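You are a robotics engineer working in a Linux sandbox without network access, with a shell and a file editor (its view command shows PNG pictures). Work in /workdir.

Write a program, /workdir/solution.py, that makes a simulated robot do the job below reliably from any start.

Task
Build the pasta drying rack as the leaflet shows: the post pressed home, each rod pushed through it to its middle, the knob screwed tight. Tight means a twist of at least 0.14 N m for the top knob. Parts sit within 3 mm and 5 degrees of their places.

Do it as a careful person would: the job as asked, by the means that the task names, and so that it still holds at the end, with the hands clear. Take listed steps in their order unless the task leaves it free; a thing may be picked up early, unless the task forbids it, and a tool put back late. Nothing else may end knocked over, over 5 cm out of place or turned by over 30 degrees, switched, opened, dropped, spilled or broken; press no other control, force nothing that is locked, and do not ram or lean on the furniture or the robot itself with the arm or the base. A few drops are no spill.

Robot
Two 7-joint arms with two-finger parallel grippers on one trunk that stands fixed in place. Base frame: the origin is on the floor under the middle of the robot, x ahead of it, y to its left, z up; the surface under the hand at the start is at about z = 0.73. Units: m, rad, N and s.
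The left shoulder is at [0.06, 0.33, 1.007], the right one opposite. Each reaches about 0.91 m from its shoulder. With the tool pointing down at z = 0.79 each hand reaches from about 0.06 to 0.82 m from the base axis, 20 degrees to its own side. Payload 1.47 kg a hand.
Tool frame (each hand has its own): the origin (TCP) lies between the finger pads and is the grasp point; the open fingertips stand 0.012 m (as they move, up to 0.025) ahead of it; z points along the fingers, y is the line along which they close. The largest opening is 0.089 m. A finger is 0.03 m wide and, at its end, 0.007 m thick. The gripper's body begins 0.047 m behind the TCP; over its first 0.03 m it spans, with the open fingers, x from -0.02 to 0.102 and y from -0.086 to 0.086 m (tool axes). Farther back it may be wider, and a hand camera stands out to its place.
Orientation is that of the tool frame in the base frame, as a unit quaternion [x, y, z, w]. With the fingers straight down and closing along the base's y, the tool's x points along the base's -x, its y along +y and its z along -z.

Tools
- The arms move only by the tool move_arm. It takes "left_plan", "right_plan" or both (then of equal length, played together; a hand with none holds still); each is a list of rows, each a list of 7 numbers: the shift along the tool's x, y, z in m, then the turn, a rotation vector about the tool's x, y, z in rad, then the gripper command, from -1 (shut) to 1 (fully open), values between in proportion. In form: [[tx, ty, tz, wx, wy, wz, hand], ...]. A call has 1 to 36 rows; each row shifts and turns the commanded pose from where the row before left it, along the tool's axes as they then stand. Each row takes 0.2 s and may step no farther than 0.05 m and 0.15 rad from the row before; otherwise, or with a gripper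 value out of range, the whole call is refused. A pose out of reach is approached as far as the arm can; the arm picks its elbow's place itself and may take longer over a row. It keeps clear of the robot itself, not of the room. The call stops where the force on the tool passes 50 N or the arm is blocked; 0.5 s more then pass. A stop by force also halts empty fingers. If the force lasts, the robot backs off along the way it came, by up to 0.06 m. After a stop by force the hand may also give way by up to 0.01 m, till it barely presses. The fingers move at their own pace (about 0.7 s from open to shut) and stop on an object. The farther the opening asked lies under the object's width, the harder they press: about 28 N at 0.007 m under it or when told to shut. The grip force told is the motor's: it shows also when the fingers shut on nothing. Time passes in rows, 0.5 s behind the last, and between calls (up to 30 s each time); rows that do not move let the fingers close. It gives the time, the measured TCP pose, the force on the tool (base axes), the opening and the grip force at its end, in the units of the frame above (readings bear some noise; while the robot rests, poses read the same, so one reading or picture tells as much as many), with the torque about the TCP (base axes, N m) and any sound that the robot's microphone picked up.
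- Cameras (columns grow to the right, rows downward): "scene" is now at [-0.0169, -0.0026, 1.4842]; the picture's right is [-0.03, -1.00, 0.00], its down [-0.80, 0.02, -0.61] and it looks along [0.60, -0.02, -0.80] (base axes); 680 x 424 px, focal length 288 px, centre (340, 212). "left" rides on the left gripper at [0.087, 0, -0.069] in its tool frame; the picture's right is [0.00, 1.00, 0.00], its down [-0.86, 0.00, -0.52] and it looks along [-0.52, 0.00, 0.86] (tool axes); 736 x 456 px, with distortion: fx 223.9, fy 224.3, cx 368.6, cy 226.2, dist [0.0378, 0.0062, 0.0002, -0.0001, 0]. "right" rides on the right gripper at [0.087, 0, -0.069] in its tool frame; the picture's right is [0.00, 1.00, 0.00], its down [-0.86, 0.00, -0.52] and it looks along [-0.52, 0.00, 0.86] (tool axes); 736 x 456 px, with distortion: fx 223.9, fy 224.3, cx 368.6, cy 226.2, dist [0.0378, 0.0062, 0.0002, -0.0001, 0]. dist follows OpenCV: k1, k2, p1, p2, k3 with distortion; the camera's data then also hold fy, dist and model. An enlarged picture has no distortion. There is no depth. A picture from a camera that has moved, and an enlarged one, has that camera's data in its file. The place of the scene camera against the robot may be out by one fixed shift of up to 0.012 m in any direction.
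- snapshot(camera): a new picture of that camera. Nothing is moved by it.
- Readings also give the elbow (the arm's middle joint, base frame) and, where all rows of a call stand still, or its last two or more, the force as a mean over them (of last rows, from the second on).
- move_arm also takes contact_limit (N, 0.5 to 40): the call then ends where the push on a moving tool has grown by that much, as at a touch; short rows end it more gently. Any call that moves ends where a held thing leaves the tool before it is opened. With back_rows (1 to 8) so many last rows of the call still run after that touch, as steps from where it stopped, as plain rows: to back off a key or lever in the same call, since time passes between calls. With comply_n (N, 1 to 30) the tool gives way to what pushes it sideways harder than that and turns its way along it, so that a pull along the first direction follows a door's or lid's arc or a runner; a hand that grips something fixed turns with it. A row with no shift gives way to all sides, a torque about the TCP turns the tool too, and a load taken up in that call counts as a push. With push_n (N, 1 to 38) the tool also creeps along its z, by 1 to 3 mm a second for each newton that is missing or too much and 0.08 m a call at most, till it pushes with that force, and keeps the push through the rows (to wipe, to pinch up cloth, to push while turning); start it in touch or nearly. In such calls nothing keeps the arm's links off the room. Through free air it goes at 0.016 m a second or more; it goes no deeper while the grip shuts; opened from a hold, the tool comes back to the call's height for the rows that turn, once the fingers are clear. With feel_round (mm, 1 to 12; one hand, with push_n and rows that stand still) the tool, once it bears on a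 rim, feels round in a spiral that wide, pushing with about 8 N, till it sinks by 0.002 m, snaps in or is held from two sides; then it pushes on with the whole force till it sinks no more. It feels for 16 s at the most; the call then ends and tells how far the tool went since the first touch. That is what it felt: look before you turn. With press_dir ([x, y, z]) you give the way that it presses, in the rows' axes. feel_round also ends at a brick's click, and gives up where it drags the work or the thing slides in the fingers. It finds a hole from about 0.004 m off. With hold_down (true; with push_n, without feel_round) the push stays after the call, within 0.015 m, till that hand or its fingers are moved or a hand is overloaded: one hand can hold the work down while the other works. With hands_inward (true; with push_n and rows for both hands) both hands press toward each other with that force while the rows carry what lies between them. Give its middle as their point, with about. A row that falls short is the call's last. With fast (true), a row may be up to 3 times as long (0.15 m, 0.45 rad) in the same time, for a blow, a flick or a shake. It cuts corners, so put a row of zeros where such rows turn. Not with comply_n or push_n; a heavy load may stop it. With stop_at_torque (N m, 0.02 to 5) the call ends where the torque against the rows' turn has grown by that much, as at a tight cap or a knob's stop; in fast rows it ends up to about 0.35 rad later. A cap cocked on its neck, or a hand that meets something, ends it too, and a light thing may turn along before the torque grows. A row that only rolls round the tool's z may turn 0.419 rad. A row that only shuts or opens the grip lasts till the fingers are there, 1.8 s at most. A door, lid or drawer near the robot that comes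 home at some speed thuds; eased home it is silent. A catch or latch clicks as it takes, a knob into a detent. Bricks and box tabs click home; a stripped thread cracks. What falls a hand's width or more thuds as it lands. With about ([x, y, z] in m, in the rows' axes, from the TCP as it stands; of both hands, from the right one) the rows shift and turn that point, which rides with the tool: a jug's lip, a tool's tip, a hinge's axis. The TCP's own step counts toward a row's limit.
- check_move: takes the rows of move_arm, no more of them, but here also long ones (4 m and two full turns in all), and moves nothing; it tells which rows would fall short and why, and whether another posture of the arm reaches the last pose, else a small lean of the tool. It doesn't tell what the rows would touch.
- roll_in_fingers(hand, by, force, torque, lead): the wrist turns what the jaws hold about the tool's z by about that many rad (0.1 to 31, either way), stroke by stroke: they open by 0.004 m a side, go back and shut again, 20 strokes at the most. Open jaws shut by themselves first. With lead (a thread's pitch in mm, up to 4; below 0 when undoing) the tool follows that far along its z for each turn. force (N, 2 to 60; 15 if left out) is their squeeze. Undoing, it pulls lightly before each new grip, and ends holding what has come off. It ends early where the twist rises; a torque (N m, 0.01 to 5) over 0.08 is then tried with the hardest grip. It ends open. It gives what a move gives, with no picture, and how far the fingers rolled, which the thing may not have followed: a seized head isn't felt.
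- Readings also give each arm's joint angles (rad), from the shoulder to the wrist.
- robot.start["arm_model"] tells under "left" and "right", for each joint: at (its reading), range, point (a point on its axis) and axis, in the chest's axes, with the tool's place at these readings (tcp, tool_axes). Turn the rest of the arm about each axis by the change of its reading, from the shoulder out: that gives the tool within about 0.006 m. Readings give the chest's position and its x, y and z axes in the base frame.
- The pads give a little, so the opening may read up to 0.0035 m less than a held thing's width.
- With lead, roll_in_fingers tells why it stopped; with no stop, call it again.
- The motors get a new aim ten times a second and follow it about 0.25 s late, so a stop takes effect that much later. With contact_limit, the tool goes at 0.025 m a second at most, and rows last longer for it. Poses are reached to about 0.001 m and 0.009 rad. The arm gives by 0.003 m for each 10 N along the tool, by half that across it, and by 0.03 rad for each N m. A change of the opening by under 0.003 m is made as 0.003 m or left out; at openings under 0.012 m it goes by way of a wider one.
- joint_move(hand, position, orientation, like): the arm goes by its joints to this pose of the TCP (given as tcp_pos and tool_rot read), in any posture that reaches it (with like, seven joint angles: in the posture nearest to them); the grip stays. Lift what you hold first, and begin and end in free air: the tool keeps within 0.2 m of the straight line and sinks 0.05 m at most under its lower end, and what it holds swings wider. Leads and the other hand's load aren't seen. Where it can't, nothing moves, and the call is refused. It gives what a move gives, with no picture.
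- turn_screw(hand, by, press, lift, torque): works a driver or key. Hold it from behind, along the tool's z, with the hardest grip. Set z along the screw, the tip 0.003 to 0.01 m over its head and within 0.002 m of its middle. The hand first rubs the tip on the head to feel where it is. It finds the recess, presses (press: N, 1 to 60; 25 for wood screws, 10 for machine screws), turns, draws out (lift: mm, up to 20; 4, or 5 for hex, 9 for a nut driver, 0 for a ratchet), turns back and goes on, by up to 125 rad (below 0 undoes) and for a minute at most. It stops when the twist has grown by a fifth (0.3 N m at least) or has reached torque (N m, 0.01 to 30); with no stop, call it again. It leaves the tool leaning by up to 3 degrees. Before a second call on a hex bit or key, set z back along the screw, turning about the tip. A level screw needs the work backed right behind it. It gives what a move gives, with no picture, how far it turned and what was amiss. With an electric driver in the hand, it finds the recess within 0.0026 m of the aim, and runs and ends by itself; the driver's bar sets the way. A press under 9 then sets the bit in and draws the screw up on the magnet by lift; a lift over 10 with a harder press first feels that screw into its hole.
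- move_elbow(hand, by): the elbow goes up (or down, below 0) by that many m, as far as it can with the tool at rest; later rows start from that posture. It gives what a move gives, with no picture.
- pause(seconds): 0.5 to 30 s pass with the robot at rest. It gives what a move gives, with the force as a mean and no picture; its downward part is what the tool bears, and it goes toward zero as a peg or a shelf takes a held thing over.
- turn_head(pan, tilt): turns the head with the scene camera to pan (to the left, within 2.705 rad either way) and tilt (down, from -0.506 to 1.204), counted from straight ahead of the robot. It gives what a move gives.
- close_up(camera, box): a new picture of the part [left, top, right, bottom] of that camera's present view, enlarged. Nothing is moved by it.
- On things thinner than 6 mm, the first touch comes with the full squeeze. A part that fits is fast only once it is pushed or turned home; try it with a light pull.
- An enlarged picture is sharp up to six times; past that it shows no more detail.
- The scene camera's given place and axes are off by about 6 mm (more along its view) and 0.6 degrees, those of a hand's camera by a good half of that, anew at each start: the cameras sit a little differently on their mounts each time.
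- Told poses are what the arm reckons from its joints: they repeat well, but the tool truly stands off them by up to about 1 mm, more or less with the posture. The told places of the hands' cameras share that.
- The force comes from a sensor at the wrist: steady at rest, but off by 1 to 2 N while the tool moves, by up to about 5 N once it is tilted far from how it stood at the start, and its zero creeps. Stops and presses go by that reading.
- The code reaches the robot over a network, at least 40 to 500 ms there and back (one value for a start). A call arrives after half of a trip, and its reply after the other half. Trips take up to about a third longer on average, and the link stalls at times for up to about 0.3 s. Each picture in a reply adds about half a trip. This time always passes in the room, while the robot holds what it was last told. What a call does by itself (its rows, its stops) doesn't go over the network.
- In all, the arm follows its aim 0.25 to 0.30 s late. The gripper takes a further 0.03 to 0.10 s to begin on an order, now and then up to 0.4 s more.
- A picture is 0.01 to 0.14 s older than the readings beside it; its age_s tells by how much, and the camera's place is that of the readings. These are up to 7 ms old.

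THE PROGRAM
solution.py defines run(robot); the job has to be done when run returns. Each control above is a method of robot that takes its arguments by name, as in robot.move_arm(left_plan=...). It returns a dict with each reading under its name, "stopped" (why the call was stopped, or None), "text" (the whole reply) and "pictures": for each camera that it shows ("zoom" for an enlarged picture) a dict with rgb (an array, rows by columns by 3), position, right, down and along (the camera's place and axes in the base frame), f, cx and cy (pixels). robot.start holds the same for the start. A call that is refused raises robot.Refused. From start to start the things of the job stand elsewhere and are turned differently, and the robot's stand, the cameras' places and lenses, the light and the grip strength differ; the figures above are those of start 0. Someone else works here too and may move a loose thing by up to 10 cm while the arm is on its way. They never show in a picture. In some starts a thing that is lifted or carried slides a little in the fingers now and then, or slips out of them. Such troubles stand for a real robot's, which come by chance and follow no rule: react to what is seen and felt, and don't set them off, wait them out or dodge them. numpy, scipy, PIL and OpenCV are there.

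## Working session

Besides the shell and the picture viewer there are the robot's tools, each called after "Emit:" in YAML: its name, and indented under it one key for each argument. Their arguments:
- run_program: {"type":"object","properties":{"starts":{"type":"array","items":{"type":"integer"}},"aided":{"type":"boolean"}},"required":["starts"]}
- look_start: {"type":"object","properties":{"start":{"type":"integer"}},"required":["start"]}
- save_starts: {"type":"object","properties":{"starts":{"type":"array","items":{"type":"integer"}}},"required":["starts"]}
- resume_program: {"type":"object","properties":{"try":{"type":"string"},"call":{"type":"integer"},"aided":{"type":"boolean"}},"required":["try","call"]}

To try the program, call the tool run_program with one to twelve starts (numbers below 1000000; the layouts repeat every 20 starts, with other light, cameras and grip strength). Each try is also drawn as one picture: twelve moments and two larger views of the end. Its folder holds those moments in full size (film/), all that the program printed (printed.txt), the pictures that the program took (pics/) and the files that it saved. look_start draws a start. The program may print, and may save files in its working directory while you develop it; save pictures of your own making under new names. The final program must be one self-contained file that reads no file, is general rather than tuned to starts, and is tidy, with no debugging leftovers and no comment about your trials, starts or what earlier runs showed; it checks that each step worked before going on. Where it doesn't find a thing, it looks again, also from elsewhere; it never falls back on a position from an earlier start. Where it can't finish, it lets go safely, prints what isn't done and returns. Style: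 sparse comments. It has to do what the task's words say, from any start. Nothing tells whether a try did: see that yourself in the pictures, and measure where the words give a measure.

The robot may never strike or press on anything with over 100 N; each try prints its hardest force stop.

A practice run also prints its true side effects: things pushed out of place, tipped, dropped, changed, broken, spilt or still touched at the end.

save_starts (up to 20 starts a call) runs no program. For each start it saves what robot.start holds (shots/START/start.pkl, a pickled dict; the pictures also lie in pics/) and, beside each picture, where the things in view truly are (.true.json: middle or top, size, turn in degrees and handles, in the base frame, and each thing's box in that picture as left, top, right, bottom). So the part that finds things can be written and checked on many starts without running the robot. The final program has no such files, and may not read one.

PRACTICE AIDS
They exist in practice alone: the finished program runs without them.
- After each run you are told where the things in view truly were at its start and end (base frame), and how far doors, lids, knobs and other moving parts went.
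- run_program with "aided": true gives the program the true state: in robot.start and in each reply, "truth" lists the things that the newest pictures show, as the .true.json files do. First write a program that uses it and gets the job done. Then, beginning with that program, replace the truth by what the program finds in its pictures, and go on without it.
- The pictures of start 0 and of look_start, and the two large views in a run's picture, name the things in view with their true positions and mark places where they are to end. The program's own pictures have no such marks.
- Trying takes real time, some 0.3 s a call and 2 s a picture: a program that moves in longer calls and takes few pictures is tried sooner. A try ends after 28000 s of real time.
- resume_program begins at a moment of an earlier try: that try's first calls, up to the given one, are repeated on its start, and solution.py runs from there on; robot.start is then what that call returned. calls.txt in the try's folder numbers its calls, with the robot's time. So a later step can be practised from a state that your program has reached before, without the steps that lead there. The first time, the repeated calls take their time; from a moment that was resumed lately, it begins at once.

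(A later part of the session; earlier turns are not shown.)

Emit:
run_program:
  starts: [132,133,134,135,136,137,138,143,144,145,146,147]
  aided: false

```text
start 132: the program ran to its end; ended at 1225 s after 666 calls; force stops 0; side effects: none; picture: runs/035_start132/film.png
truly, at the start (base frame, m): lower rack foot middle [0.64, -0.055, 0.745], turned -92.0 degrees; notched cross foot middle [0.679, -0.447, 0.753], turned 70.0 degrees; drying rod middle [0.59, 0.364, 0.754], turned 0.0 degrees; drying rod middle [0.59, 0.334, 0.754], turned 0.0 degrees; drying rod middle [0.59, 0.304, 0.754], turned 0.0 degrees; drying rod middle [0.59, 0.274, 0.754], turned 0.0 degrees; drying rod middle [0.59, 0.244, 0.754], turned 0.0 degrees; drying rod middle [0.59, 0.214, 0.754], turned 0.0 degrees; drying rod middle [0.59, 0.186, 0.754], turned 0.0 degrees; drying rod middle [0.59, 0.154, 0.754], turned 0.0 degrees; drying rod middle [0.59, 0.124, 0.754], turned 0.0 degrees; drilled post middle [0.597, -0.318, 0.762], turned -89.0 degrees; top knob middle [0.475, -0.377, 0.753], turned -41.0 degrees; rod board middle [0.59, 0.245, 0.741], turned -90.0 degrees; post board middle [0.595, -0.356, 0.744], turned -89.0 degrees
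truly, at the end (base frame, m): lower rack foot middle [0.528, -0.054, 0.745], turned -165.0 degrees; notched cross foot middle [0.528, -0.054, 0.745], turned 15.0 degrees; drying rod middle [0.528, -0.055, 1.038], turned 97.0 degrees; drying rod middle [0.528, -0.054, 1.018], turned 76.0 degrees; drying rod middle [0.528, -0.054, 0.999], turned 56.0 degrees; drying rod middle [0.528, -0.054, 0.979], turned 36.0 degrees; drying rod middle [0.528, -0.054, 0.96], turned 16.0 degrees; drying rod middle [0.528, -0.054, 0.94], turned -4.0 degrees; drying rod middle [0.528, -0.054, 0.921], turned -24.0 degrees; drying rod middle [0.527, -0.053, 0.901], turned -44.0 degrees; drying rod middle [0.528, -0.054, 0.882], turned -64.0 degrees; drilled post middle [0.528, -0.054, 0.903], turned -165.0 degrees; top knob middle [0.528, -0.054, 1.076], turned -71.0 degrees; post board middle [0.595, -0.356, 0.744], turned -89.0 degrees; rod board middle [0.59, 0.244, 0.741], turned -90.0 degrees
the rack is built

start 133: the program ran to its end; ended at 1297 s after 724 calls; force stops 0; side effects: none; picture: runs/035_start133/film.png
truly, at the start (base frame, m): lower rack foot middle [0.693, -0.042, 0.745], turned -89.0 degrees; notched cross foot middle [0.708, -0.476, 0.751], turned -73.0 degrees; drying rod middle [0.64, 0.364, 0.754], turned 0.0 degrees; drying rod middle [0.64, 0.334, 0.754], turned 0.0 degrees; drying rod middle [0.64, 0.304, 0.754], turned 0.0 degrees; drying rod middle [0.64, 0.274, 0.754], turned 0.0 degrees; drying rod middle [0.64, 0.244, 0.754], turned 0.0 degrees; drying rod middle [0.64, 0.214, 0.754], turned 0.0 degrees; drying rod middle [0.64, 0.186, 0.754], turned 0.0 degrees; drying rod middle [0.64, 0.154, 0.754], turned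 0.0 degrees; drying rod middle [0.64, 0.124, 0.754], turned 0.0 degrees; drilled post middle [0.647, -0.315, 0.762], turned -91.0 degrees; top knob middle [0.492, -0.441, 0.753], turned 142.0 degrees; rod board middle [0.64, 0.245, 0.741], turned -90.0 degrees; post board middle [0.643, -0.353, 0.744], turned -91.0 degrees
truly, at the end (base frame, m): lower rack foot middle [0.569, -0.025, 0.745], turned -169.0 degrees; notched cross foot middle [0.569, -0.025, 0.745], turned -169.0 degrees; drying rod middle [0.569, -0.026, 1.038], turned 93.0 degrees; drying rod middle [0.568, -0.026, 1.018], turned 72.0 degrees; drying rod middle [0.567, -0.027, 0.999], turned 52.0 degrees; drying rod middle [0.568, -0.026, 0.979], turned 32.0 degrees; drying rod middle [0.568, -0.025, 0.96], turned 12.0 degrees; drying rod middle [0.567, -0.025, 0.94], turned -8.0 degrees; drying rod middle [0.568, -0.025, 0.921], turned -28.0 degrees; drying rod middle [0.569, -0.026, 0.901], turned -48.0 degrees; drying rod middle [0.569, -0.025, 0.882], turned -68.0 degrees; drilled post middle [0.569, -0.025, 0.903], turned -169.0 degrees; top knob middle [0.569, -0.025, 1.076], turned 119.0 degrees; post board middle [0.643, -0.354, 0.744], turned -91.0 degrees
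the rack is built

start 134: the program ran to its end; ended at 1242 s after 677 calls; force stops 0; side effects: none; picture: runs/035_start134/film.png
truly, at the start (base frame, m): lower rack foot middle [0.566, -0.053, 0.745], turned -173.0 degrees; notched cross foot middle [0.647, -0.483, 0.75], turned 104.0 degrees; drying rod middle [0.54, 0.364, 0.754], turned 0.0 degrees; drying rod middle [0.54, 0.334, 0.754], turned 0.0 degrees; drying rod middle [0.54, 0.304, 0.754], turned 0.0 degrees; drying rod middle [0.54, 0.274, 0.754], turned 0.0 degrees; drying rod middle [0.54, 0.244, 0.754], turned 0.0 degrees; drying rod middle [0.54, 0.214, 0.754], turned 0.0 degrees; drying rod middle [0.54, 0.186, 0.754], turned 0.0 degrees; drying rod middle [0.54, 0.154, 0.754], turned 0.0 degrees; drying rod middle [0.54, 0.124, 0.754], turned 0.0 degrees; drilled post middle [0.558, -0.307, 0.762], turned -90.0 degrees; top knob middle [0.485, -0.48, 0.745], turned 71.0 degrees; rod board middle [0.54, 0.245, 0.741], turned -90.0 degrees; post board middle [0.555, -0.345, 0.744], turned -90.0 degrees; pasta rack leaflet middle [0.87, -0.065, 0.863], turned -90.0 degrees
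truly, at the end (base frame, m): lower rack foot middle [0.506, -0.041, 0.745], turned 17.0 degrees; notched cross foot middle [0.506, -0.04, 0.745], turned 17.0 degrees; drying rod middle [0.506, -0.042, 1.038], turned 99.0 degrees; drying rod middle [0.506, -0.041, 1.018], turned 78.0 degrees; drying rod middle [0.506, -0.04, 0.999], turned 58.0 degrees; drying rod middle [0.507, -0.04, 0.979], turned 38.0 degrees; drying rod middle [0.507, -0.04, 0.96], turned 18.0 degrees; drying rod middle [0.506, -0.041, 0.94], turned -2.0 degrees; drying rod middle [0.505, -0.04, 0.921], turned -22.0 degrees; drying rod middle [0.506, -0.04, 0.901], turned -42.0 degrees; drying rod middle [0.506, -0.04, 0.882], turned -62.0 degrees; drilled post middle [0.506, -0.041, 0.903], turned -163.0 degrees; top knob middle [0.506, -0.041, 1.076], turned 56.0 degrees; post board middle [0.555, -0.345, 0.744], turned -90.0 degrees; rod board middle [0.54, 0.245, 0.741], turned -90.0 degrees
the rack is built

start 135: the program ran to its end; ended at 1268 s after 735 calls; force stops 0; side effects: none; picture: runs/035_start135/film.png
truly, at the start (base frame, m): lower rack foot middle [0.569, -0.064, 0.745], turned -91.0 degrees; notched cross foot middle [0.563, -0.482, 0.751], turned -133.0 degrees; drying rod middle [0.54, 0.364, 0.754], turned 0.0 degrees; drying rod middle [0.54, 0.334, 0.754], turned 0.0 degrees; drying rod middle [0.54, 0.304, 0.754], turned 0.0 degrees; drying rod middle [0.54, 0.274, 0.754], turned 0.0 degrees; drying rod middle [0.54, 0.244, 0.754], turned 0.0 degrees; drying rod middle [0.54, 0.214, 0.754], turned 0.0 degrees; drying rod middle [0.54, 0.186, 0.754], turned 0.0 degrees; drying rod middle [0.54, 0.154, 0.754], turned 0.0 degrees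; drying rod middle [0.54, 0.124, 0.754], turned 0.0 degrees; drilled post middle [0.558, -0.307, 0.762], turned -90.0 degrees; top knob middle [0.484, -0.251, 0.753], turned -62.0 degrees; rod board middle [0.54, 0.245, 0.741], turned -90.0 degrees; post board middle [0.555, -0.345, 0.744], turned -90.0 degrees; pasta rack leaflet middle [0.87, -0.065, 0.863], turned -90.0 degrees
truly, at the end (base frame, m): lower rack foot middle [0.507, -0.054, 0.745], turned -167.0 degrees; notched cross foot middle [0.507, -0.054, 0.745], turned -167.0 degrees; drying rod middle [0.507, -0.055, 1.038], turned 94.0 degrees; drying rod middle [0.507, -0.055, 1.018], turned 73.0 degrees; drying rod middle [0.507, -0.055, 0.999], turned 53.0 degrees; drying rod middle [0.507, -0.055, 0.979], turned 34.0 degrees; drying rod middle [0.506, -0.055, 0.96], turned 14.0 degrees; drying rod middle [0.506, -0.054, 0.94], turned -6.0 degrees; drying rod middle [0.506, -0.054, 0.921], turned -26.0 degrees; drying rod middle [0.507, -0.054, 0.901], turned -46.0 degrees; drying rod middle [0.507, -0.055, 0.882], turned -66.0 degrees; drilled post middle [0.507, -0.054, 0.903], turned -167.0 degrees; top knob middle [0.507, -0.054, 1.076], turned -112.0 degrees; post board middle [0.549, -0.35, 0.744], turned -88.0 degrees; rod board middle [0.54, 0.244, 0.741], turned -90.0 degrees
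rod 3: the rod has slipped
the rack is built

start 136: the program ran to its end; ended at 1503 s after 921 calls; force stops 0; side effects: pasta knob on the floor; picture: runs/035_start136/film.png
truly, at the start (base frame, m): lower rack foot middle [0.667, -0.165, 0.745], turned -95.0 degrees; notched cross foot middle [0.584, -0.5, 0.753], turned 107.0 degrees; drying rod middle [0.64, 0.264, 0.754], turned 0.0 degrees; drying rod middle [0.64, 0.234, 0.754], turned 0.0 degrees; drying rod middle [0.64, 0.204, 0.754], turned 0.0 degrees; drying rod middle [0.64, 0.174, 0.754], turned 0.0 degrees; drying rod middle [0.64, 0.144, 0.754], turned 0.0 degrees; drying rod middle [0.64, 0.114, 0.754], turned 0.0 degrees; drying rod middle [0.64, 0.086, 0.754], turned 0.0 degrees; drying rod middle [0.64, 0.054, 0.754], turned 0.0 degrees; drying rod middle [0.64, 0.024, 0.754], turned 0.0 degrees; drilled post middle [0.658, -0.407, 0.762], turned -90.0 degrees; top knob middle [0.488, -0.353, 0.753], turned -12.0 degrees; rod board middle [0.64, 0.145, 0.741], turned -90.0 degrees
truly, at the end (base frame, m): lower rack foot middle [0.603, -0.13, 0.745], turned 16.0 degrees; notched cross foot middle [0.603, -0.13, 0.745], turned -163.0 degrees; drying rod middle [0.603, -0.13, 1.038], turned 96.0 degrees; drying rod middle [0.603, -0.13, 1.018], turned 76.0 degrees; drying rod middle [0.603, -0.13, 0.999], turned 55.0 degrees; drying rod middle [0.603, -0.13, 0.979], turned 35.0 degrees; drying rod middle [0.603, -0.13, 0.96], turned 15.0 degrees; drying rod middle [0.602, -0.13, 0.94], turned -5.0 degrees; drying rod middle [0.603, -0.13, 0.921], turned -25.0 degrees; drying rod middle [0.603, -0.131, 0.901], turned 135.0 degrees; drying rod middle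 [0.603, -0.131, 0.882], turned -65.0 degrees; drilled post middle [0.603, -0.13, 0.903], turned -164.0 degrees; top knob middle [0.235, -0.136, 0.015], turned 54.0 degrees; post board middle [0.654, -0.445, 0.744], turned -90.0 degrees
fit the cross foot: the right hand fell short by 0.093 m (stopped in row 15 (right hand): the held thing left the tool; the commanded pose is now the measured one)
rod 2: the rod has slipped
rod 9: the left hand fell short by 0.089 m (stopped in row 21 (left hand): the held thing left the tool; the commanded pose is now the measured one)
screw the knob tight: no knob could be picked up
screw the knob tight: no knob could be picked up
screw the knob tight: no knob could be picked up
screw the knob tight: no knob could be picked up
screw the knob tight: no knob could be picked up
screw the knob tight: no knob could be picked up
screw the knob tight: no knob could be picked up
not done: screw the knob tight, look the rack over

start 137: the program ran to its end; ended at 1184 s after 682 calls; force stops 0; side effects: none; picture: runs/035_start137/film.png
truly, at the start (base frame, m): lower rack foot middle [0.56, -0.045, 0.745], turned -101.0 degrees; notched cross foot middle [0.595, -0.4, 0.753], turned -90.0 degrees; drying rod middle [0.54, 0.364, 0.754], turned 0.0 degrees; drying rod middle [0.54, 0.334, 0.754], turned 0.0 degrees; drying rod middle [0.54, 0.304, 0.754], turned 0.0 degrees; drying rod middle [0.54, 0.274, 0.754], turned 0.0 degrees; drying rod middle [0.54, 0.244, 0.754], turned 0.0 degrees; drying rod middle [0.54, 0.214, 0.754], turned 0.0 degrees; drying rod middle [0.54, 0.186, 0.754], turned 0.0 degrees; drying rod middle [0.54, 0.154, 0.754], turned 0.0 degrees; drying rod middle [0.54, 0.124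, 0.754], turned 0.0 degrees; drilled post middle [0.558, -0.307, 0.762], turned -90.0 degrees; top knob middle [0.488, -0.483, 0.745], turned 154.0 degrees; rod board middle [0.54, 0.245, 0.741], turned -90.0 degrees; post board middle [0.555, -0.345, 0.744], turned -90.0 degrees
truly, at the end (base frame, m): lower rack foot middle [0.493, -0.065, 0.745], turned 16.0 degrees; notched cross foot middle [0.493, -0.065, 0.745], turned -164.0 degrees; drying rod middle [0.493, -0.065, 1.038], turned 98.0 degrees; drying rod middle [0.493, -0.066, 1.018], turned 77.0 degrees; drying rod middle [0.493, -0.066, 0.999], turned 57.0 degrees; drying rod middle [0.493, -0.065, 0.979], turned 37.0 degrees; drying rod middle [0.493, -0.065, 0.96], turned 18.0 degrees; drying rod middle [0.493, -0.065, 0.94], turned -2.0 degrees; drying rod middle [0.493, -0.065, 0.921], turned -23.0 degrees; drying rod middle [0.493, -0.065, 0.901], turned -42.0 degrees; drying rod middle [0.493, -0.065, 0.882], turned -62.0 degrees; drilled post middle [0.493, -0.065, 0.903], turned -164.0 degrees; top knob middle [0.493, -0.065, 1.076], turned 135.0 degrees; post board middle [0.555, -0.345, 0.744], turned -90.0 degrees; rod board middle [0.54, 0.245, 0.741], turned -90.0 degrees
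the rack is built

start 138: the program ran to its end; ended at 1401 s after 708 calls; force stops 0; side effects: none; picture: runs/035_start138/film.png
truly, at the start (base frame, m): lower rack foot middle [0.573, -0.083, 0.745], turned -89.0 degrees; notched cross foot middle [0.484, -0.529, 0.745], turned 86.0 degrees; drying rod middle [0.54, 0.314, 0.754], turned 0.0 degrees; drying rod middle [0.54, 0.284, 0.754], turned 0.0 degrees; drying rod middle [0.54, 0.254, 0.754], turned 0.0 degrees; drying rod middle [0.54, 0.224, 0.754], turned 0.0 degrees; drying rod middle [0.54, 0.194, 0.754], turned 0.0 degrees; drying rod middle [0.54, 0.164, 0.754], turned 0.0 degrees; drying rod middle [0.54, 0.136, 0.754], turned 0.0 degrees; drying rod middle [0.54, 0.104, 0.754], turned 0.0 degrees; drying rod middle [0.54, 0.074, 0.754], turned 0.0 degrees; drilled post middle [0.558, -0.357, 0.762], turned -90.0 degrees; top knob middle [0.432, -0.417, 0.753], turned 143.0 degrees; rod board middle [0.54, 0.195, 0.741], turned -90.0 degrees; post board middle [0.555, -0.395, 0.744], turned -90.0 degrees; pasta rack leaflet middle [0.87, -0.115, 0.863], turned -90.0 degrees
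truly, at the end (base frame, m): lower rack foot middle [0.492, -0.113, 0.745], turned -167.0 degrees; notched cross foot middle [0.492, -0.113, 0.745], turned 14.0 degrees; drying rod middle [0.492, -0.112, 1.038], turned 95.0 degrees; drying rod middle [0.492, -0.113, 1.018], turned 74.0 degrees; drying rod middle [0.491, -0.113, 0.999], turned 54.0 degrees; drying rod middle [0.491, -0.113, 0.979], turned 34.0 degrees; drying rod middle [0.491, -0.113, 0.96], turned 14.0 degrees; drying rod middle [0.491, -0.113, 0.94], turned -6.0 degrees; drying rod middle [0.491, -0.112, 0.921], turned -26.0 degrees; drying rod middle [0.491, -0.112, 0.901], turned -46.0 degrees; drying rod middle [0.492, -0.112, 0.882], turned -65.0 degrees; drilled post middle [0.492, -0.113, 0.903], turned -166.0 degrees; top knob middle [0.492, -0.113, 1.076], turned 119.0 degrees; post board middle [0.555, -0.395, 0.744], turned -90.0 degrees; rod board middle [0.54, 0.194, 0.741], turned -90.0 degrees
the rack is built

start 143: the program ran to its end; ended at 1368 s after 730 calls; force stops 0; side effects: none; picture: runs/035_start143/film.png
truly, at the start (base frame, m): lower rack foot middle [0.51, -0.071, 0.745], turned -92.0 degrees; notched cross foot middle [0.487, -0.474, 0.751], turned -166.0 degrees; drying rod middle [0.49, 0.364, 0.754], turned 0.0 degrees; drying rod middle [0.49, 0.334, 0.754], turned 0.0 degrees; drying rod middle [0.49, 0.304, 0.754], turned 0.0 degrees; drying rod middle [0.49, 0.274, 0.754], turned 0.0 degrees; drying rod middle [0.49, 0.244, 0.754], turned 0.0 degrees; drying rod middle [0.49, 0.214, 0.754], turned 0.0 degrees; drying rod middle [0.49, 0.186, 0.754], turned 0.0 degrees; drying rod middle [0.49, 0.154, 0.754], turned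 0.0 degrees; drying rod middle [0.49, 0.124, 0.754], turned 0.0 degrees; drilled post middle [0.508, -0.307, 0.762], turned -90.0 degrees; top knob middle [0.402, -0.424, 0.753], turned -79.0 degrees; rod board middle [0.49, 0.245, 0.741], turned -90.0 degrees; post board middle [0.505, -0.345, 0.744], turned -90.0 degrees; pasta rack leaflet middle [0.82, -0.065, 0.863], turned -90.0 degrees
truly, at the end (base frame, m): lower rack foot middle [0.477, -0.075, 0.745], turned -167.0 degrees; notched cross foot middle [0.477, -0.075, 0.745], turned -166.0 degrees; drying rod middle [0.477, -0.075, 1.038], turned 95.0 degrees; drying rod middle [0.477, -0.076, 1.018], turned 72.0 degrees; drying rod middle [0.477, -0.075, 0.999], turned 52.0 degrees; drying rod middle [0.478, -0.075, 0.979], turned 33.0 degrees; drying rod middle [0.477, -0.075, 0.96], turned 13.0 degrees; drying rod middle [0.477, -0.075, 0.94], turned -7.0 degrees; drying rod middle [0.478, -0.075, 0.921], turned -27.0 degrees; drying rod middle [0.477, -0.075, 0.901], turned -47.0 degrees; drying rod middle [0.477, -0.074, 0.882], turned -68.0 degrees; drilled post middle [0.477, -0.075, 0.903], turned -166.0 degrees; top knob middle [0.477, -0.075, 1.076], turned -102.0 degrees; post board middle [0.504, -0.345, 0.744], turned -90.0 degrees; rod board middle [0.49, 0.245, 0.741], turned -90.0 degrees
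rod 9: the left hand fell short by 0.194 m (stopped in row 15 (left hand): the held thing left the tool; the commanded pose is now the measured one)
the rack is built

start 144: the program ran to its end; ended at 1714 s after 1160 calls; force stops 0; side effects: none; picture: runs/035_start144/film.png
truly, at the start (base frame, m): lower rack foot middle [0.623, -0.139, 0.745], turned -95.0 degrees; notched cross foot middle [0.702, -0.554, 0.752], turned 82.0 degrees; drying rod middle [0.59, 0.264, 0.754], turned 0.0 degrees; drying rod middle [0.59, 0.234, 0.754], turned 0.0 degrees; drying rod middle [0.59, 0.204, 0.754], turned 0.0 degrees; drying rod middle [0.59, 0.174, 0.754], turned 0.0 degrees; drying rod middle [0.59, 0.144, 0.754], turned 0.0 degrees; drying rod middle [0.59, 0.114, 0.754], turned 0.0 degrees; drying rod middle [0.59, 0.086, 0.754], turned 0.0 degrees; drying rod middle [0.59, 0.054, 0.754], turned 0.0 degrees; drying rod middle [0.59, 0.024, 0.754], turned 0.0 degrees; drilled post middle [0.608, -0.407, 0.762], turned -90.0 degrees; top knob middle [0.433, -0.576, 0.745], turned -77.0 degrees; rod board middle [0.59, 0.145, 0.741], turned -90.0 degrees; post board middle [0.605, -0.445, 0.744], turned -90.0 degrees
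truly, at the end (base frame, m): lower rack foot middle [0.545, -0.144, 0.745], turned -165.0 degrees; notched cross foot middle [0.545, -0.144, 0.745], turned 16.0 degrees; drying rod middle [0.544, -0.144, 1.018], turned 75.0 degrees; drying rod middle [0.544, -0.144, 0.999], turned 56.0 degrees; drying rod middle [0.544, -0.144, 0.979], turned 36.0 degrees; drying rod middle [0.544, -0.144, 0.96], turned 14.0 degrees; drying rod middle [0.544, -0.144, 0.94], turned -6.0 degrees; drying rod middle [0.544, -0.144, 0.921], turned -26.0 degrees; drying rod middle [0.545, -0.144, 0.901], turned -46.0 degrees; drying rod middle [0.545, -0.144, 0.882], turned -66.0 degrees; drying rod middle [0.59, 0.024, 0.754], turned 0.0 degrees; drilled post middle [0.545, -0.144, 0.903], turned -164.0 degrees; top knob middle [0.433, -0.576, 0.745], turned -77.0 degrees; post board middle [0.605, -0.446, 0.744], turned -90.0 degrees
rod 9: no rod could be picked up
rod 9: no rod could be picked up
rod 9: no rod could be picked up
rod 9: no rod could be picked up
rod 9: no rod could be picked up
rod 9: no rod could be picked up
rod 9: no rod could be picked up
not done: rod 9, check the rods, check the post, screw the knob tight, look the rack over

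start 145: the program ran to its end; ended at 1462 s after 721 calls; force stops 0; side effects: none; picture: runs/035_start145/film.png
truly, at the start (base frame, m): lower rack foot middle [0.624, -0.129, 0.745], turned -85.0 degrees; notched cross foot middle [0.654, -0.535, 0.75], turned 76.0 degrees; drying rod middle [0.59, 0.314, 0.754], turned 0.0 degrees; drying rod middle [0.59, 0.284, 0.754], turned 0.0 degrees; drying rod middle [0.59, 0.254, 0.754], turned 0.0 degrees; drying rod middle [0.59, 0.224, 0.754], turned 0.0 degrees; drying rod middle [0.59, 0.194, 0.754], turned 0.0 degrees; drying rod middle [0.59, 0.164, 0.754], turned 0.0 degrees; drying rod middle [0.59, 0.136, 0.754], turned 0.0 degrees; drying rod middle [0.59, 0.104, 0.754], turned 0.0 degrees; drying rod middle [0.59, 0.074, 0.754], turned 0.0 degrees; drilled post middle [0.592, -0.363, 0.762], turned -89.0 degrees; top knob middle [0.529, -0.421, 0.753], turned -45.0 degrees; rod board middle [0.59, 0.195, 0.741], turned -90.0 degrees; post board middle [0.59, -0.401, 0.744], turned -89.0 degrees
truly, at the end (base frame, m): lower rack foot middle [0.52, -0.076, 0.745], turned -167.0 degrees; notched cross foot middle [0.52, -0.076, 0.745], turned 13.0 degrees; drying rod middle [0.52, -0.075, 1.038], turned 95.0 degrees; drying rod middle [0.52, -0.076, 1.018], turned 74.0 degrees; drying rod middle [0.52, -0.077, 0.999], turned 54.0 degrees; drying rod middle [0.52, -0.076, 0.979], turned 34.0 degrees; drying rod middle [0.52, -0.076, 0.96], turned 14.0 degrees; drying rod middle [0.519, -0.076, 0.94], turned -6.0 degrees; drying rod middle [0.52, -0.076, 0.921], turned -26.0 degrees; drying rod middle [0.52, -0.076, 0.901], turned -46.0 degrees; drying rod middle [0.52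, -0.076, 0.882], turned -66.0 degrees; drilled post middle [0.52, -0.076, 0.903], turned -167.0 degrees; top knob middle [0.52, -0.076, 1.076], turned -74.0 degrees; post board middle [0.59, -0.401, 0.744], turned -89.0 degrees
lay the lower foot: the right hand fell short by 0.135 m (stopped in row 5 (right hand): the held thing left the tool; the commanded pose is now the measured one)
the rack is built

start 146: the program ran to its end; ended at 1259 s after 682 calls; force stops 0; side effects: none; picture: runs/035_start146/film.png
truly, at the start (base frame, m): lower rack foot middle [0.569, 0.055, 0.745], turned -95.0 degrees; notched cross foot middle [0.469, -0.363, 0.75], turned -90.0 degrees; drying rod middle [0.54, 0.464, 0.754], turned 0.0 degrees; drying rod middle [0.54, 0.434, 0.754], turned 0.0 degrees; drying rod middle [0.54, 0.404, 0.754], turned 0.0 degrees; drying rod middle [0.54, 0.374, 0.754], turned 0.0 degrees; drying rod middle [0.54, 0.344, 0.754], turned 0.0 degrees; drying rod middle [0.54, 0.314, 0.754], turned 0.0 degrees; drying rod middle [0.54, 0.286, 0.754], turned 0.0 degrees; drying rod middle [0.54, 0.254, 0.754], turned 0.0 degrees; drying rod middle [0.54, 0.224, 0.754], turned 0.0 degrees; drilled post middle [0.558, -0.207, 0.762], turned -90.0 degrees; top knob middle [0.581, -0.265, 0.753], turned -2.0 degrees; rod board middle [0.54, 0.345, 0.741], turned -90.0 degrees; post board middle [0.555, -0.245, 0.744], turned -90.0 degrees
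truly, at the end (base frame, m): lower rack foot middle [0.526, 0.03, 0.745], turned 15.0 degrees; notched cross foot middle [0.526, 0.029, 0.745], turned -164.0 degrees; drying rod middle [0.526, 0.029, 1.038], turned 97.0 degrees; drying rod middle [0.526, 0.029, 1.018], turned 76.0 degrees; drying rod middle [0.526, 0.029, 0.999], turned 56.0 degrees; drying rod middle [0.527, 0.03, 0.979], turned 36.0 degrees; drying rod middle [0.527, 0.03, 0.96], turned 16.0 degrees; drying rod middle [0.526, 0.03, 0.94], turned -4.0 degrees; drying rod middle [0.525, 0.03, 0.921], turned -24.0 degrees; drying rod middle [0.526, 0.03, 0.901], turned -44.0 degrees; drying rod middle [0.526, 0.03, 0.882], turned -64.0 degrees; drilled post middle [0.526, 0.03, 0.903], turned -165.0 degrees; top knob middle [0.526, 0.03, 1.076], turned -45.0 degrees; rod board middle [0.54, 0.344, 0.741], turned -90.0 degrees; post board middle [0.555, -0.246, 0.744], turned -90.0 degrees
the rack is built

start 147: the program ran to its end; ended at 1342 s after 722 calls; force stops 0; side effects: none; picture: runs/035_start147/film.png
truly, at the start (base frame, m): lower rack foot middle [0.52, -0.096, 0.745], turned -89.0 degrees; notched cross foot middle [0.516, -0.421, 0.753], turned -90.0 degrees; drying rod middle [0.49, 0.364, 0.754], turned 0.0 degrees; drying rod middle [0.49, 0.334, 0.754], turned 0.0 degrees; drying rod middle [0.49, 0.304, 0.754], turned 0.0 degrees; drying rod middle [0.49, 0.274, 0.754], turned 0.0 degrees; drying rod middle [0.49, 0.244, 0.754], turned 0.0 degrees; drying rod middle [0.49, 0.214, 0.754], turned 0.0 degrees; drying rod middle [0.49, 0.186, 0.754], turned 0.0 degrees; drying rod middle [0.49, 0.154, 0.754], turned 0.0 degrees; drying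 rod middle [0.49, 0.124, 0.754], turned 0.0 degrees; drilled post middle [0.479, -0.328, 0.762], turned -90.0 degrees; top knob middle [0.349, -0.452, 0.753], turned -105.0 degrees; rod board middle [0.49, 0.245, 0.741], turned -90.0 degrees; post board middle [0.476, -0.366, 0.744], turned -90.0 degrees
truly, at the end (base frame, m): lower rack foot middle [0.471, -0.064, 0.745], turned 167.0 degrees; notched cross foot middle [0.471, -0.064, 0.745], turned 167.0 degrees; drying rod middle [0.471, -0.064, 1.038], turned 66.0 degrees; drying rod middle [0.471, -0.065, 1.018], turned 47.0 degrees; drying rod middle [0.47, -0.065, 0.999], turned 27.0 degrees; drying rod middle [0.471, -0.064, 0.979], turned 7.0 degrees; drying rod middle [0.47, -0.064, 0.96], turned -13.0 degrees; drying rod middle [0.471, -0.064, 0.94], turned -33.0 degrees; drying rod middle [0.471, -0.063, 0.921], turned -53.0 degrees; drying rod middle [0.471, -0.062, 0.901], turned -73.0 degrees; drying rod middle [0.471, -0.064, 0.882], turned -93.0 degrees; drilled post middle [0.471, -0.064, 0.903], turned 167.0 degrees; top knob middle [0.471, -0.064, 1.076], turned -117.0 degrees; post board middle [0.476, -0.366, 0.744], turned -90.0 degrees; rod board middle [0.49, 0.244, 0.741], turned -90.0 degrees
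check the rods: the left hand found no way
the rack is built
```

```bash
cd /workdir; ls runs/035_start136 runs/035_start136/film; ls runs/035_start136/pics | wc -l; head -5 runs/035_start136/calls.txt; sed -n 735,800p runs/035_start136/calls.txt | cut -c1-200
```

```text
runs/035_start136:
calls.txt
film
film.png
pics
printed.txt
solution.py

runs/035_start136/film:
00_0s.png
01_52s.png
02_90s.png
03_151s.png
04_222s.png
05_352s.png
06_496s.png
07_724s.png
08_850s.png
09_1051s.png
10_1237s.png
11_1503s.png
578
1 0.3 s check_move
2 6.1 s move_arm
3 8.1 s joint_move
4 8.3 s check_move
5 14.1 s move_arm
735 1272.9 s close_up
736 1274.4 s close_up
737 1276.0 s check_move
738 1280.1 s move_arm
739 1281.3 s move_arm
740 1281.5 s close_up
741 1282.1 s check_move
742 1284.7 s move_arm
743 1284.9 s close_up
744 1285.4 s check_move
745 1289.8 s move_arm
746 1290.0 s close_up
747 1290.5 s check_move
748 1292.4 s move_arm
749 1293.6 s move_arm
750 1293.9 s close_up
751 1294.4 s check_move
752 1297.3 s move_arm
753 1297.6 s close_up
754 1299.0 s pause
755 1300.3 s pause
756 1301.5 s move_arm
757 1302.7 s move_arm
758 1302.9 s check_move
759 1305.3 s move_arm
760 1305.6 s close_up
761 1306.3 s close_up
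762 1306.8 s close_up
763 1307.2 s close_up
764 1308.6 s close_up
765 1310.1 s check_move
766 1314.1 s move_arm
767 1314.4 s close_up
768 1314.9 s check_move
769 1317.9 s move_arm
770 1318.1 s close_up
771 1318.6 s check_move
772 1323.1 s move_arm
773 1323.4 s close_up
774 1323.9 s check_move
775 1325.9 s move_arm
776 1326.1 s close_up
777 1326.6 s check_move
778 1329.5 s move_arm
779 1329.8 s close_up
780 1331.2 s pause
781 1332.5 s pause
782 1333.7 s move_arm
783 1334.9 s move_arm
784 1335.1 s check_move
785 1337.5 s move_arm
786 1338.7 s joint_move
787 1338.9 s close_up
788 1339.7 s close_up
789 1340.2 s close_up
790 1340.7 s close_up
791 1342.1 s close_up
792 1343.9 s check_move
793 1347.9 s move_arm
794 1349.0 s move_arm
795 1349.3 s close_up
796 1349.8 s check_move
797 1351.5 s move_arm
798 1351.8 s close_up
799 1352.2 s check_move
800 1356.6 s move_arm
```

View /workdir/runs/035_start136/film.png

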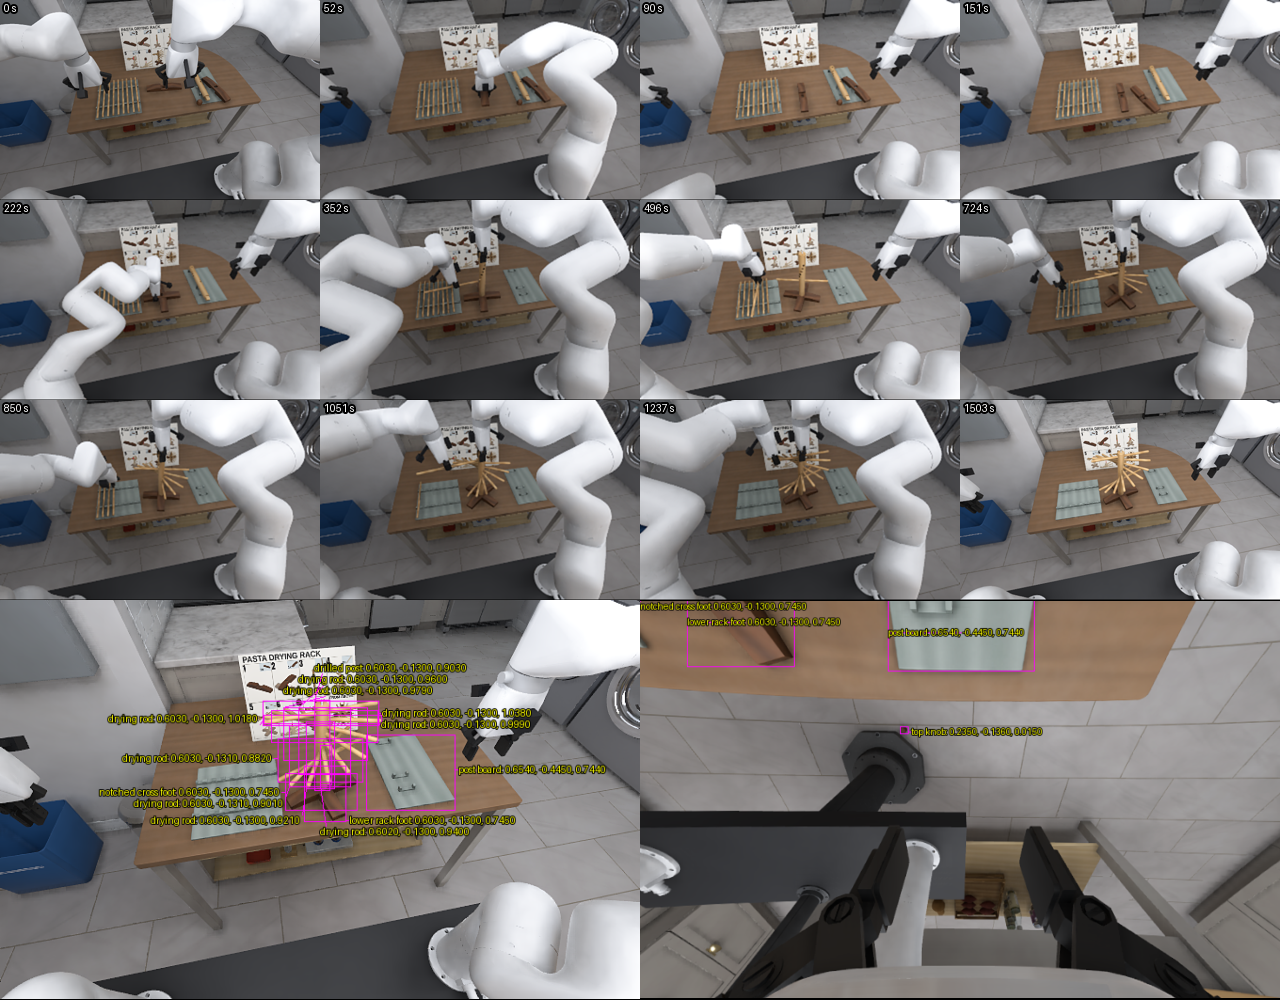

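```bash
cd /workdir; python3 - <<'E'
from PIL import Image
import glob
fs=['runs/035_start136/film/'+f for f in ('02_90s.png','03_151s.png','04_222s.png','05_352s.png')]
ims=[Image.open(f).convert('RGB') for f in fs]
print(ims[0].size)
w,h=ims[0].size
box=(int(w*.35),int(h*.25),int(w*.85),int(h*.7))
out=Image.new('RGB',(1280,2*360))
for i,im in enumerate(ims):
    out.paste(im.crop(box).resize((640,360),Image.LANCZOS),((i%2)*640,(i//2)*360))
out.save('m.png')
E
sed -n 60,150p runs/035_start136/calls.txt | tr '\n' ';'; ls runs/035_start136/pics | head -130 | tr '\n' ' '
```

```text
(640, 400)
60 103.9 s close_up;61 104.3 s check_move;62 107.7 s move_arm;63 108.7 s move_arm;64 109.7 s move_arm;65 109.9 s close_up;66 110.4 s check_move;67 112.4 s move_arm;68 112.6 s close_up;69 113.1 s check_move;70 117.6 s move_arm;71 120.5 s joint_move;72 120.8 s close_up;73 121.9 s close_up;74 123.5 s close_up;75 123.9 s close_up;76 125.5 s close_up;77 125.9 s check_move;78 127.9 s move_arm;79 128.2 s close_up;80 129.8 s close_up;81 130.2 s check_move;82 131.8 s move_arm;83 132.1 s close_up;84 135.9 s move_arm;85 137.8 s move_arm;86 138.1 s check_move;87 141.9 s move_arm;88 143.1 s pause;89 144.4 s pause;90 145.6 s move_arm;91 146.7 s move_arm;92 147.0 s check_move;93 150.6 s move_arm;94 150.9 s close_up;95 151.4 s close_up;96 152.8 s close_up;97 153.6 s close_up;98 155.1 s close_up;99 155.8 s check_move;100 158.1 s move_arm;101 158.4 s close_up;102 159.9 s close_up;103 161.2 s check_move;104 163.0 s move_arm;105 163.2 s close_up;106 167.1 s move_arm;107 169.0 s move_arm;108 169.3 s check_move;109 176.9 s move_arm;110 177.1 s check_move;111 181.3 s move_arm;112 181.6 s close_up;113 185.8 s move_arm;114 187.7 s move_arm;115 189.1 s move_arm;116 190.4 s move_arm;117 191.6 s move_arm;118 191.9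 s check_move;119 195.9 s move_arm;120 196.1 s check_move;121 196.4 s check_move;122 196.7 s check_move;123 201.2 s move_arm;124 201.5 s check_move;125 208.5 s move_arm;126 208.7 s close_up;127 211.2 s move_arm;128 212.5 s move_arm;129 213.9 s move_arm;130 214.2 s close_up;131 214.6 s close_up;132 216.8 s move_arm;133 217.1 s close_up;134 217.5 s close_up;135 219.2 s move_arm;136 222.1 s move_arm;137 224.9 s move_arm;138 227.6 s move_arm;139 228.7 s move_arm;140 229.0 s check_move;141 234.1 s move_arm;142 235.2 s joint_move;143 235.4 s close_up;144 237.0 s close_up;145 237.8 s close_up;146 238.8 s check_move;147 240.8 s move_arm;148 241.1 s close_up;149 242.7 s close_up;150 243.7 s check_move;000_left.json 000_left.png 000_right.json 000_right.png 000_scene.json 000_scene.png 009_zoom.json 009_zoom.png 010_zoom.json 010_zoom.png 011_zoom.json 011_zoom.png 013_zoom.json 013_zoom.png 014_zoom.json 014_zoom.png 015_zoom.json 015_zoom.png 016_zoom.json 016_zoom.png 020_zoom.json 020_zoom.png 021_zoom.json 021_zoom.png 027_zoom.json 027_zoom.png 034_zoom.json 034_zoom.png 047_zoom.json 047_zoom.png 050_zoom.json 050_zoom.png 054_zoom.json 054_zoom.png 057_zoom.json 057_zoom.png 061_zoom.json 061_zoom.png 069_zoom.json 069_zoom.png 072_zoom.json 072_zoom.png 076_zoom.json 076_zoom.png 082_zoom.json 082_zoom.png 085_zoom.json 085_zoom.png 090_zoom.json 090_zoom.png 091_zoom.json 091_zoom.png 092_zoom.json 092_zoom.png 093_zoom.json 093_zoom.png 095_zoom.json 095_zoom.png 098_zoom.json 098_zoom.png 099_zoom.json 099_zoom.png 103_zoom.json 103_zoom.png 116_zoom.json 116_zoom.png 117_zoom.json 117_zoom.png 118_zoom.json 118_zoom.png 119_zoom.json 119_zoom.png 120_zoom.json 120_zoom.png 123_zoom.json 123_zoom.png 124_zoom.json 124_zoom.png 128_zoom.json 128_zoom.png 137_zoom.json 137_zoom.png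 153_zoom.json 153_zoom.png 157_zoom.json 157_zoom.png 158_zoom.json 158_zoom.png 160_zoom.json 160_zoom.png 161_zoom.json 161_zoom.png 172_zoom.json 172_zoom.png 173_zoom.json 173_zoom.png 174_zoom.json 174_zoom.png 177_zoom.json 177_zoom.png 178_zoom.json 178_zoom.png 181_zoom.json 181_zoom.png 187_zoom.json 187_zoom.png 194_zoom.json 194_zoom.png 195_zoom.json 195_zoom.png 197_zoom.json 197_zoom.png 198_zoom.json 198_zoom.png 213_zoom.json 213_zoom.png 214_zoom.json 214_zoom.png 215_zoom.json 215_zoom.png 216_zoom.json 216_zoom.png 217_zoom.json 217_zoom.png 218_zoom.json 218_zoom.png 219_zoom.json 219_zoom.png 222_zoom.json 222_zoom.png 
```

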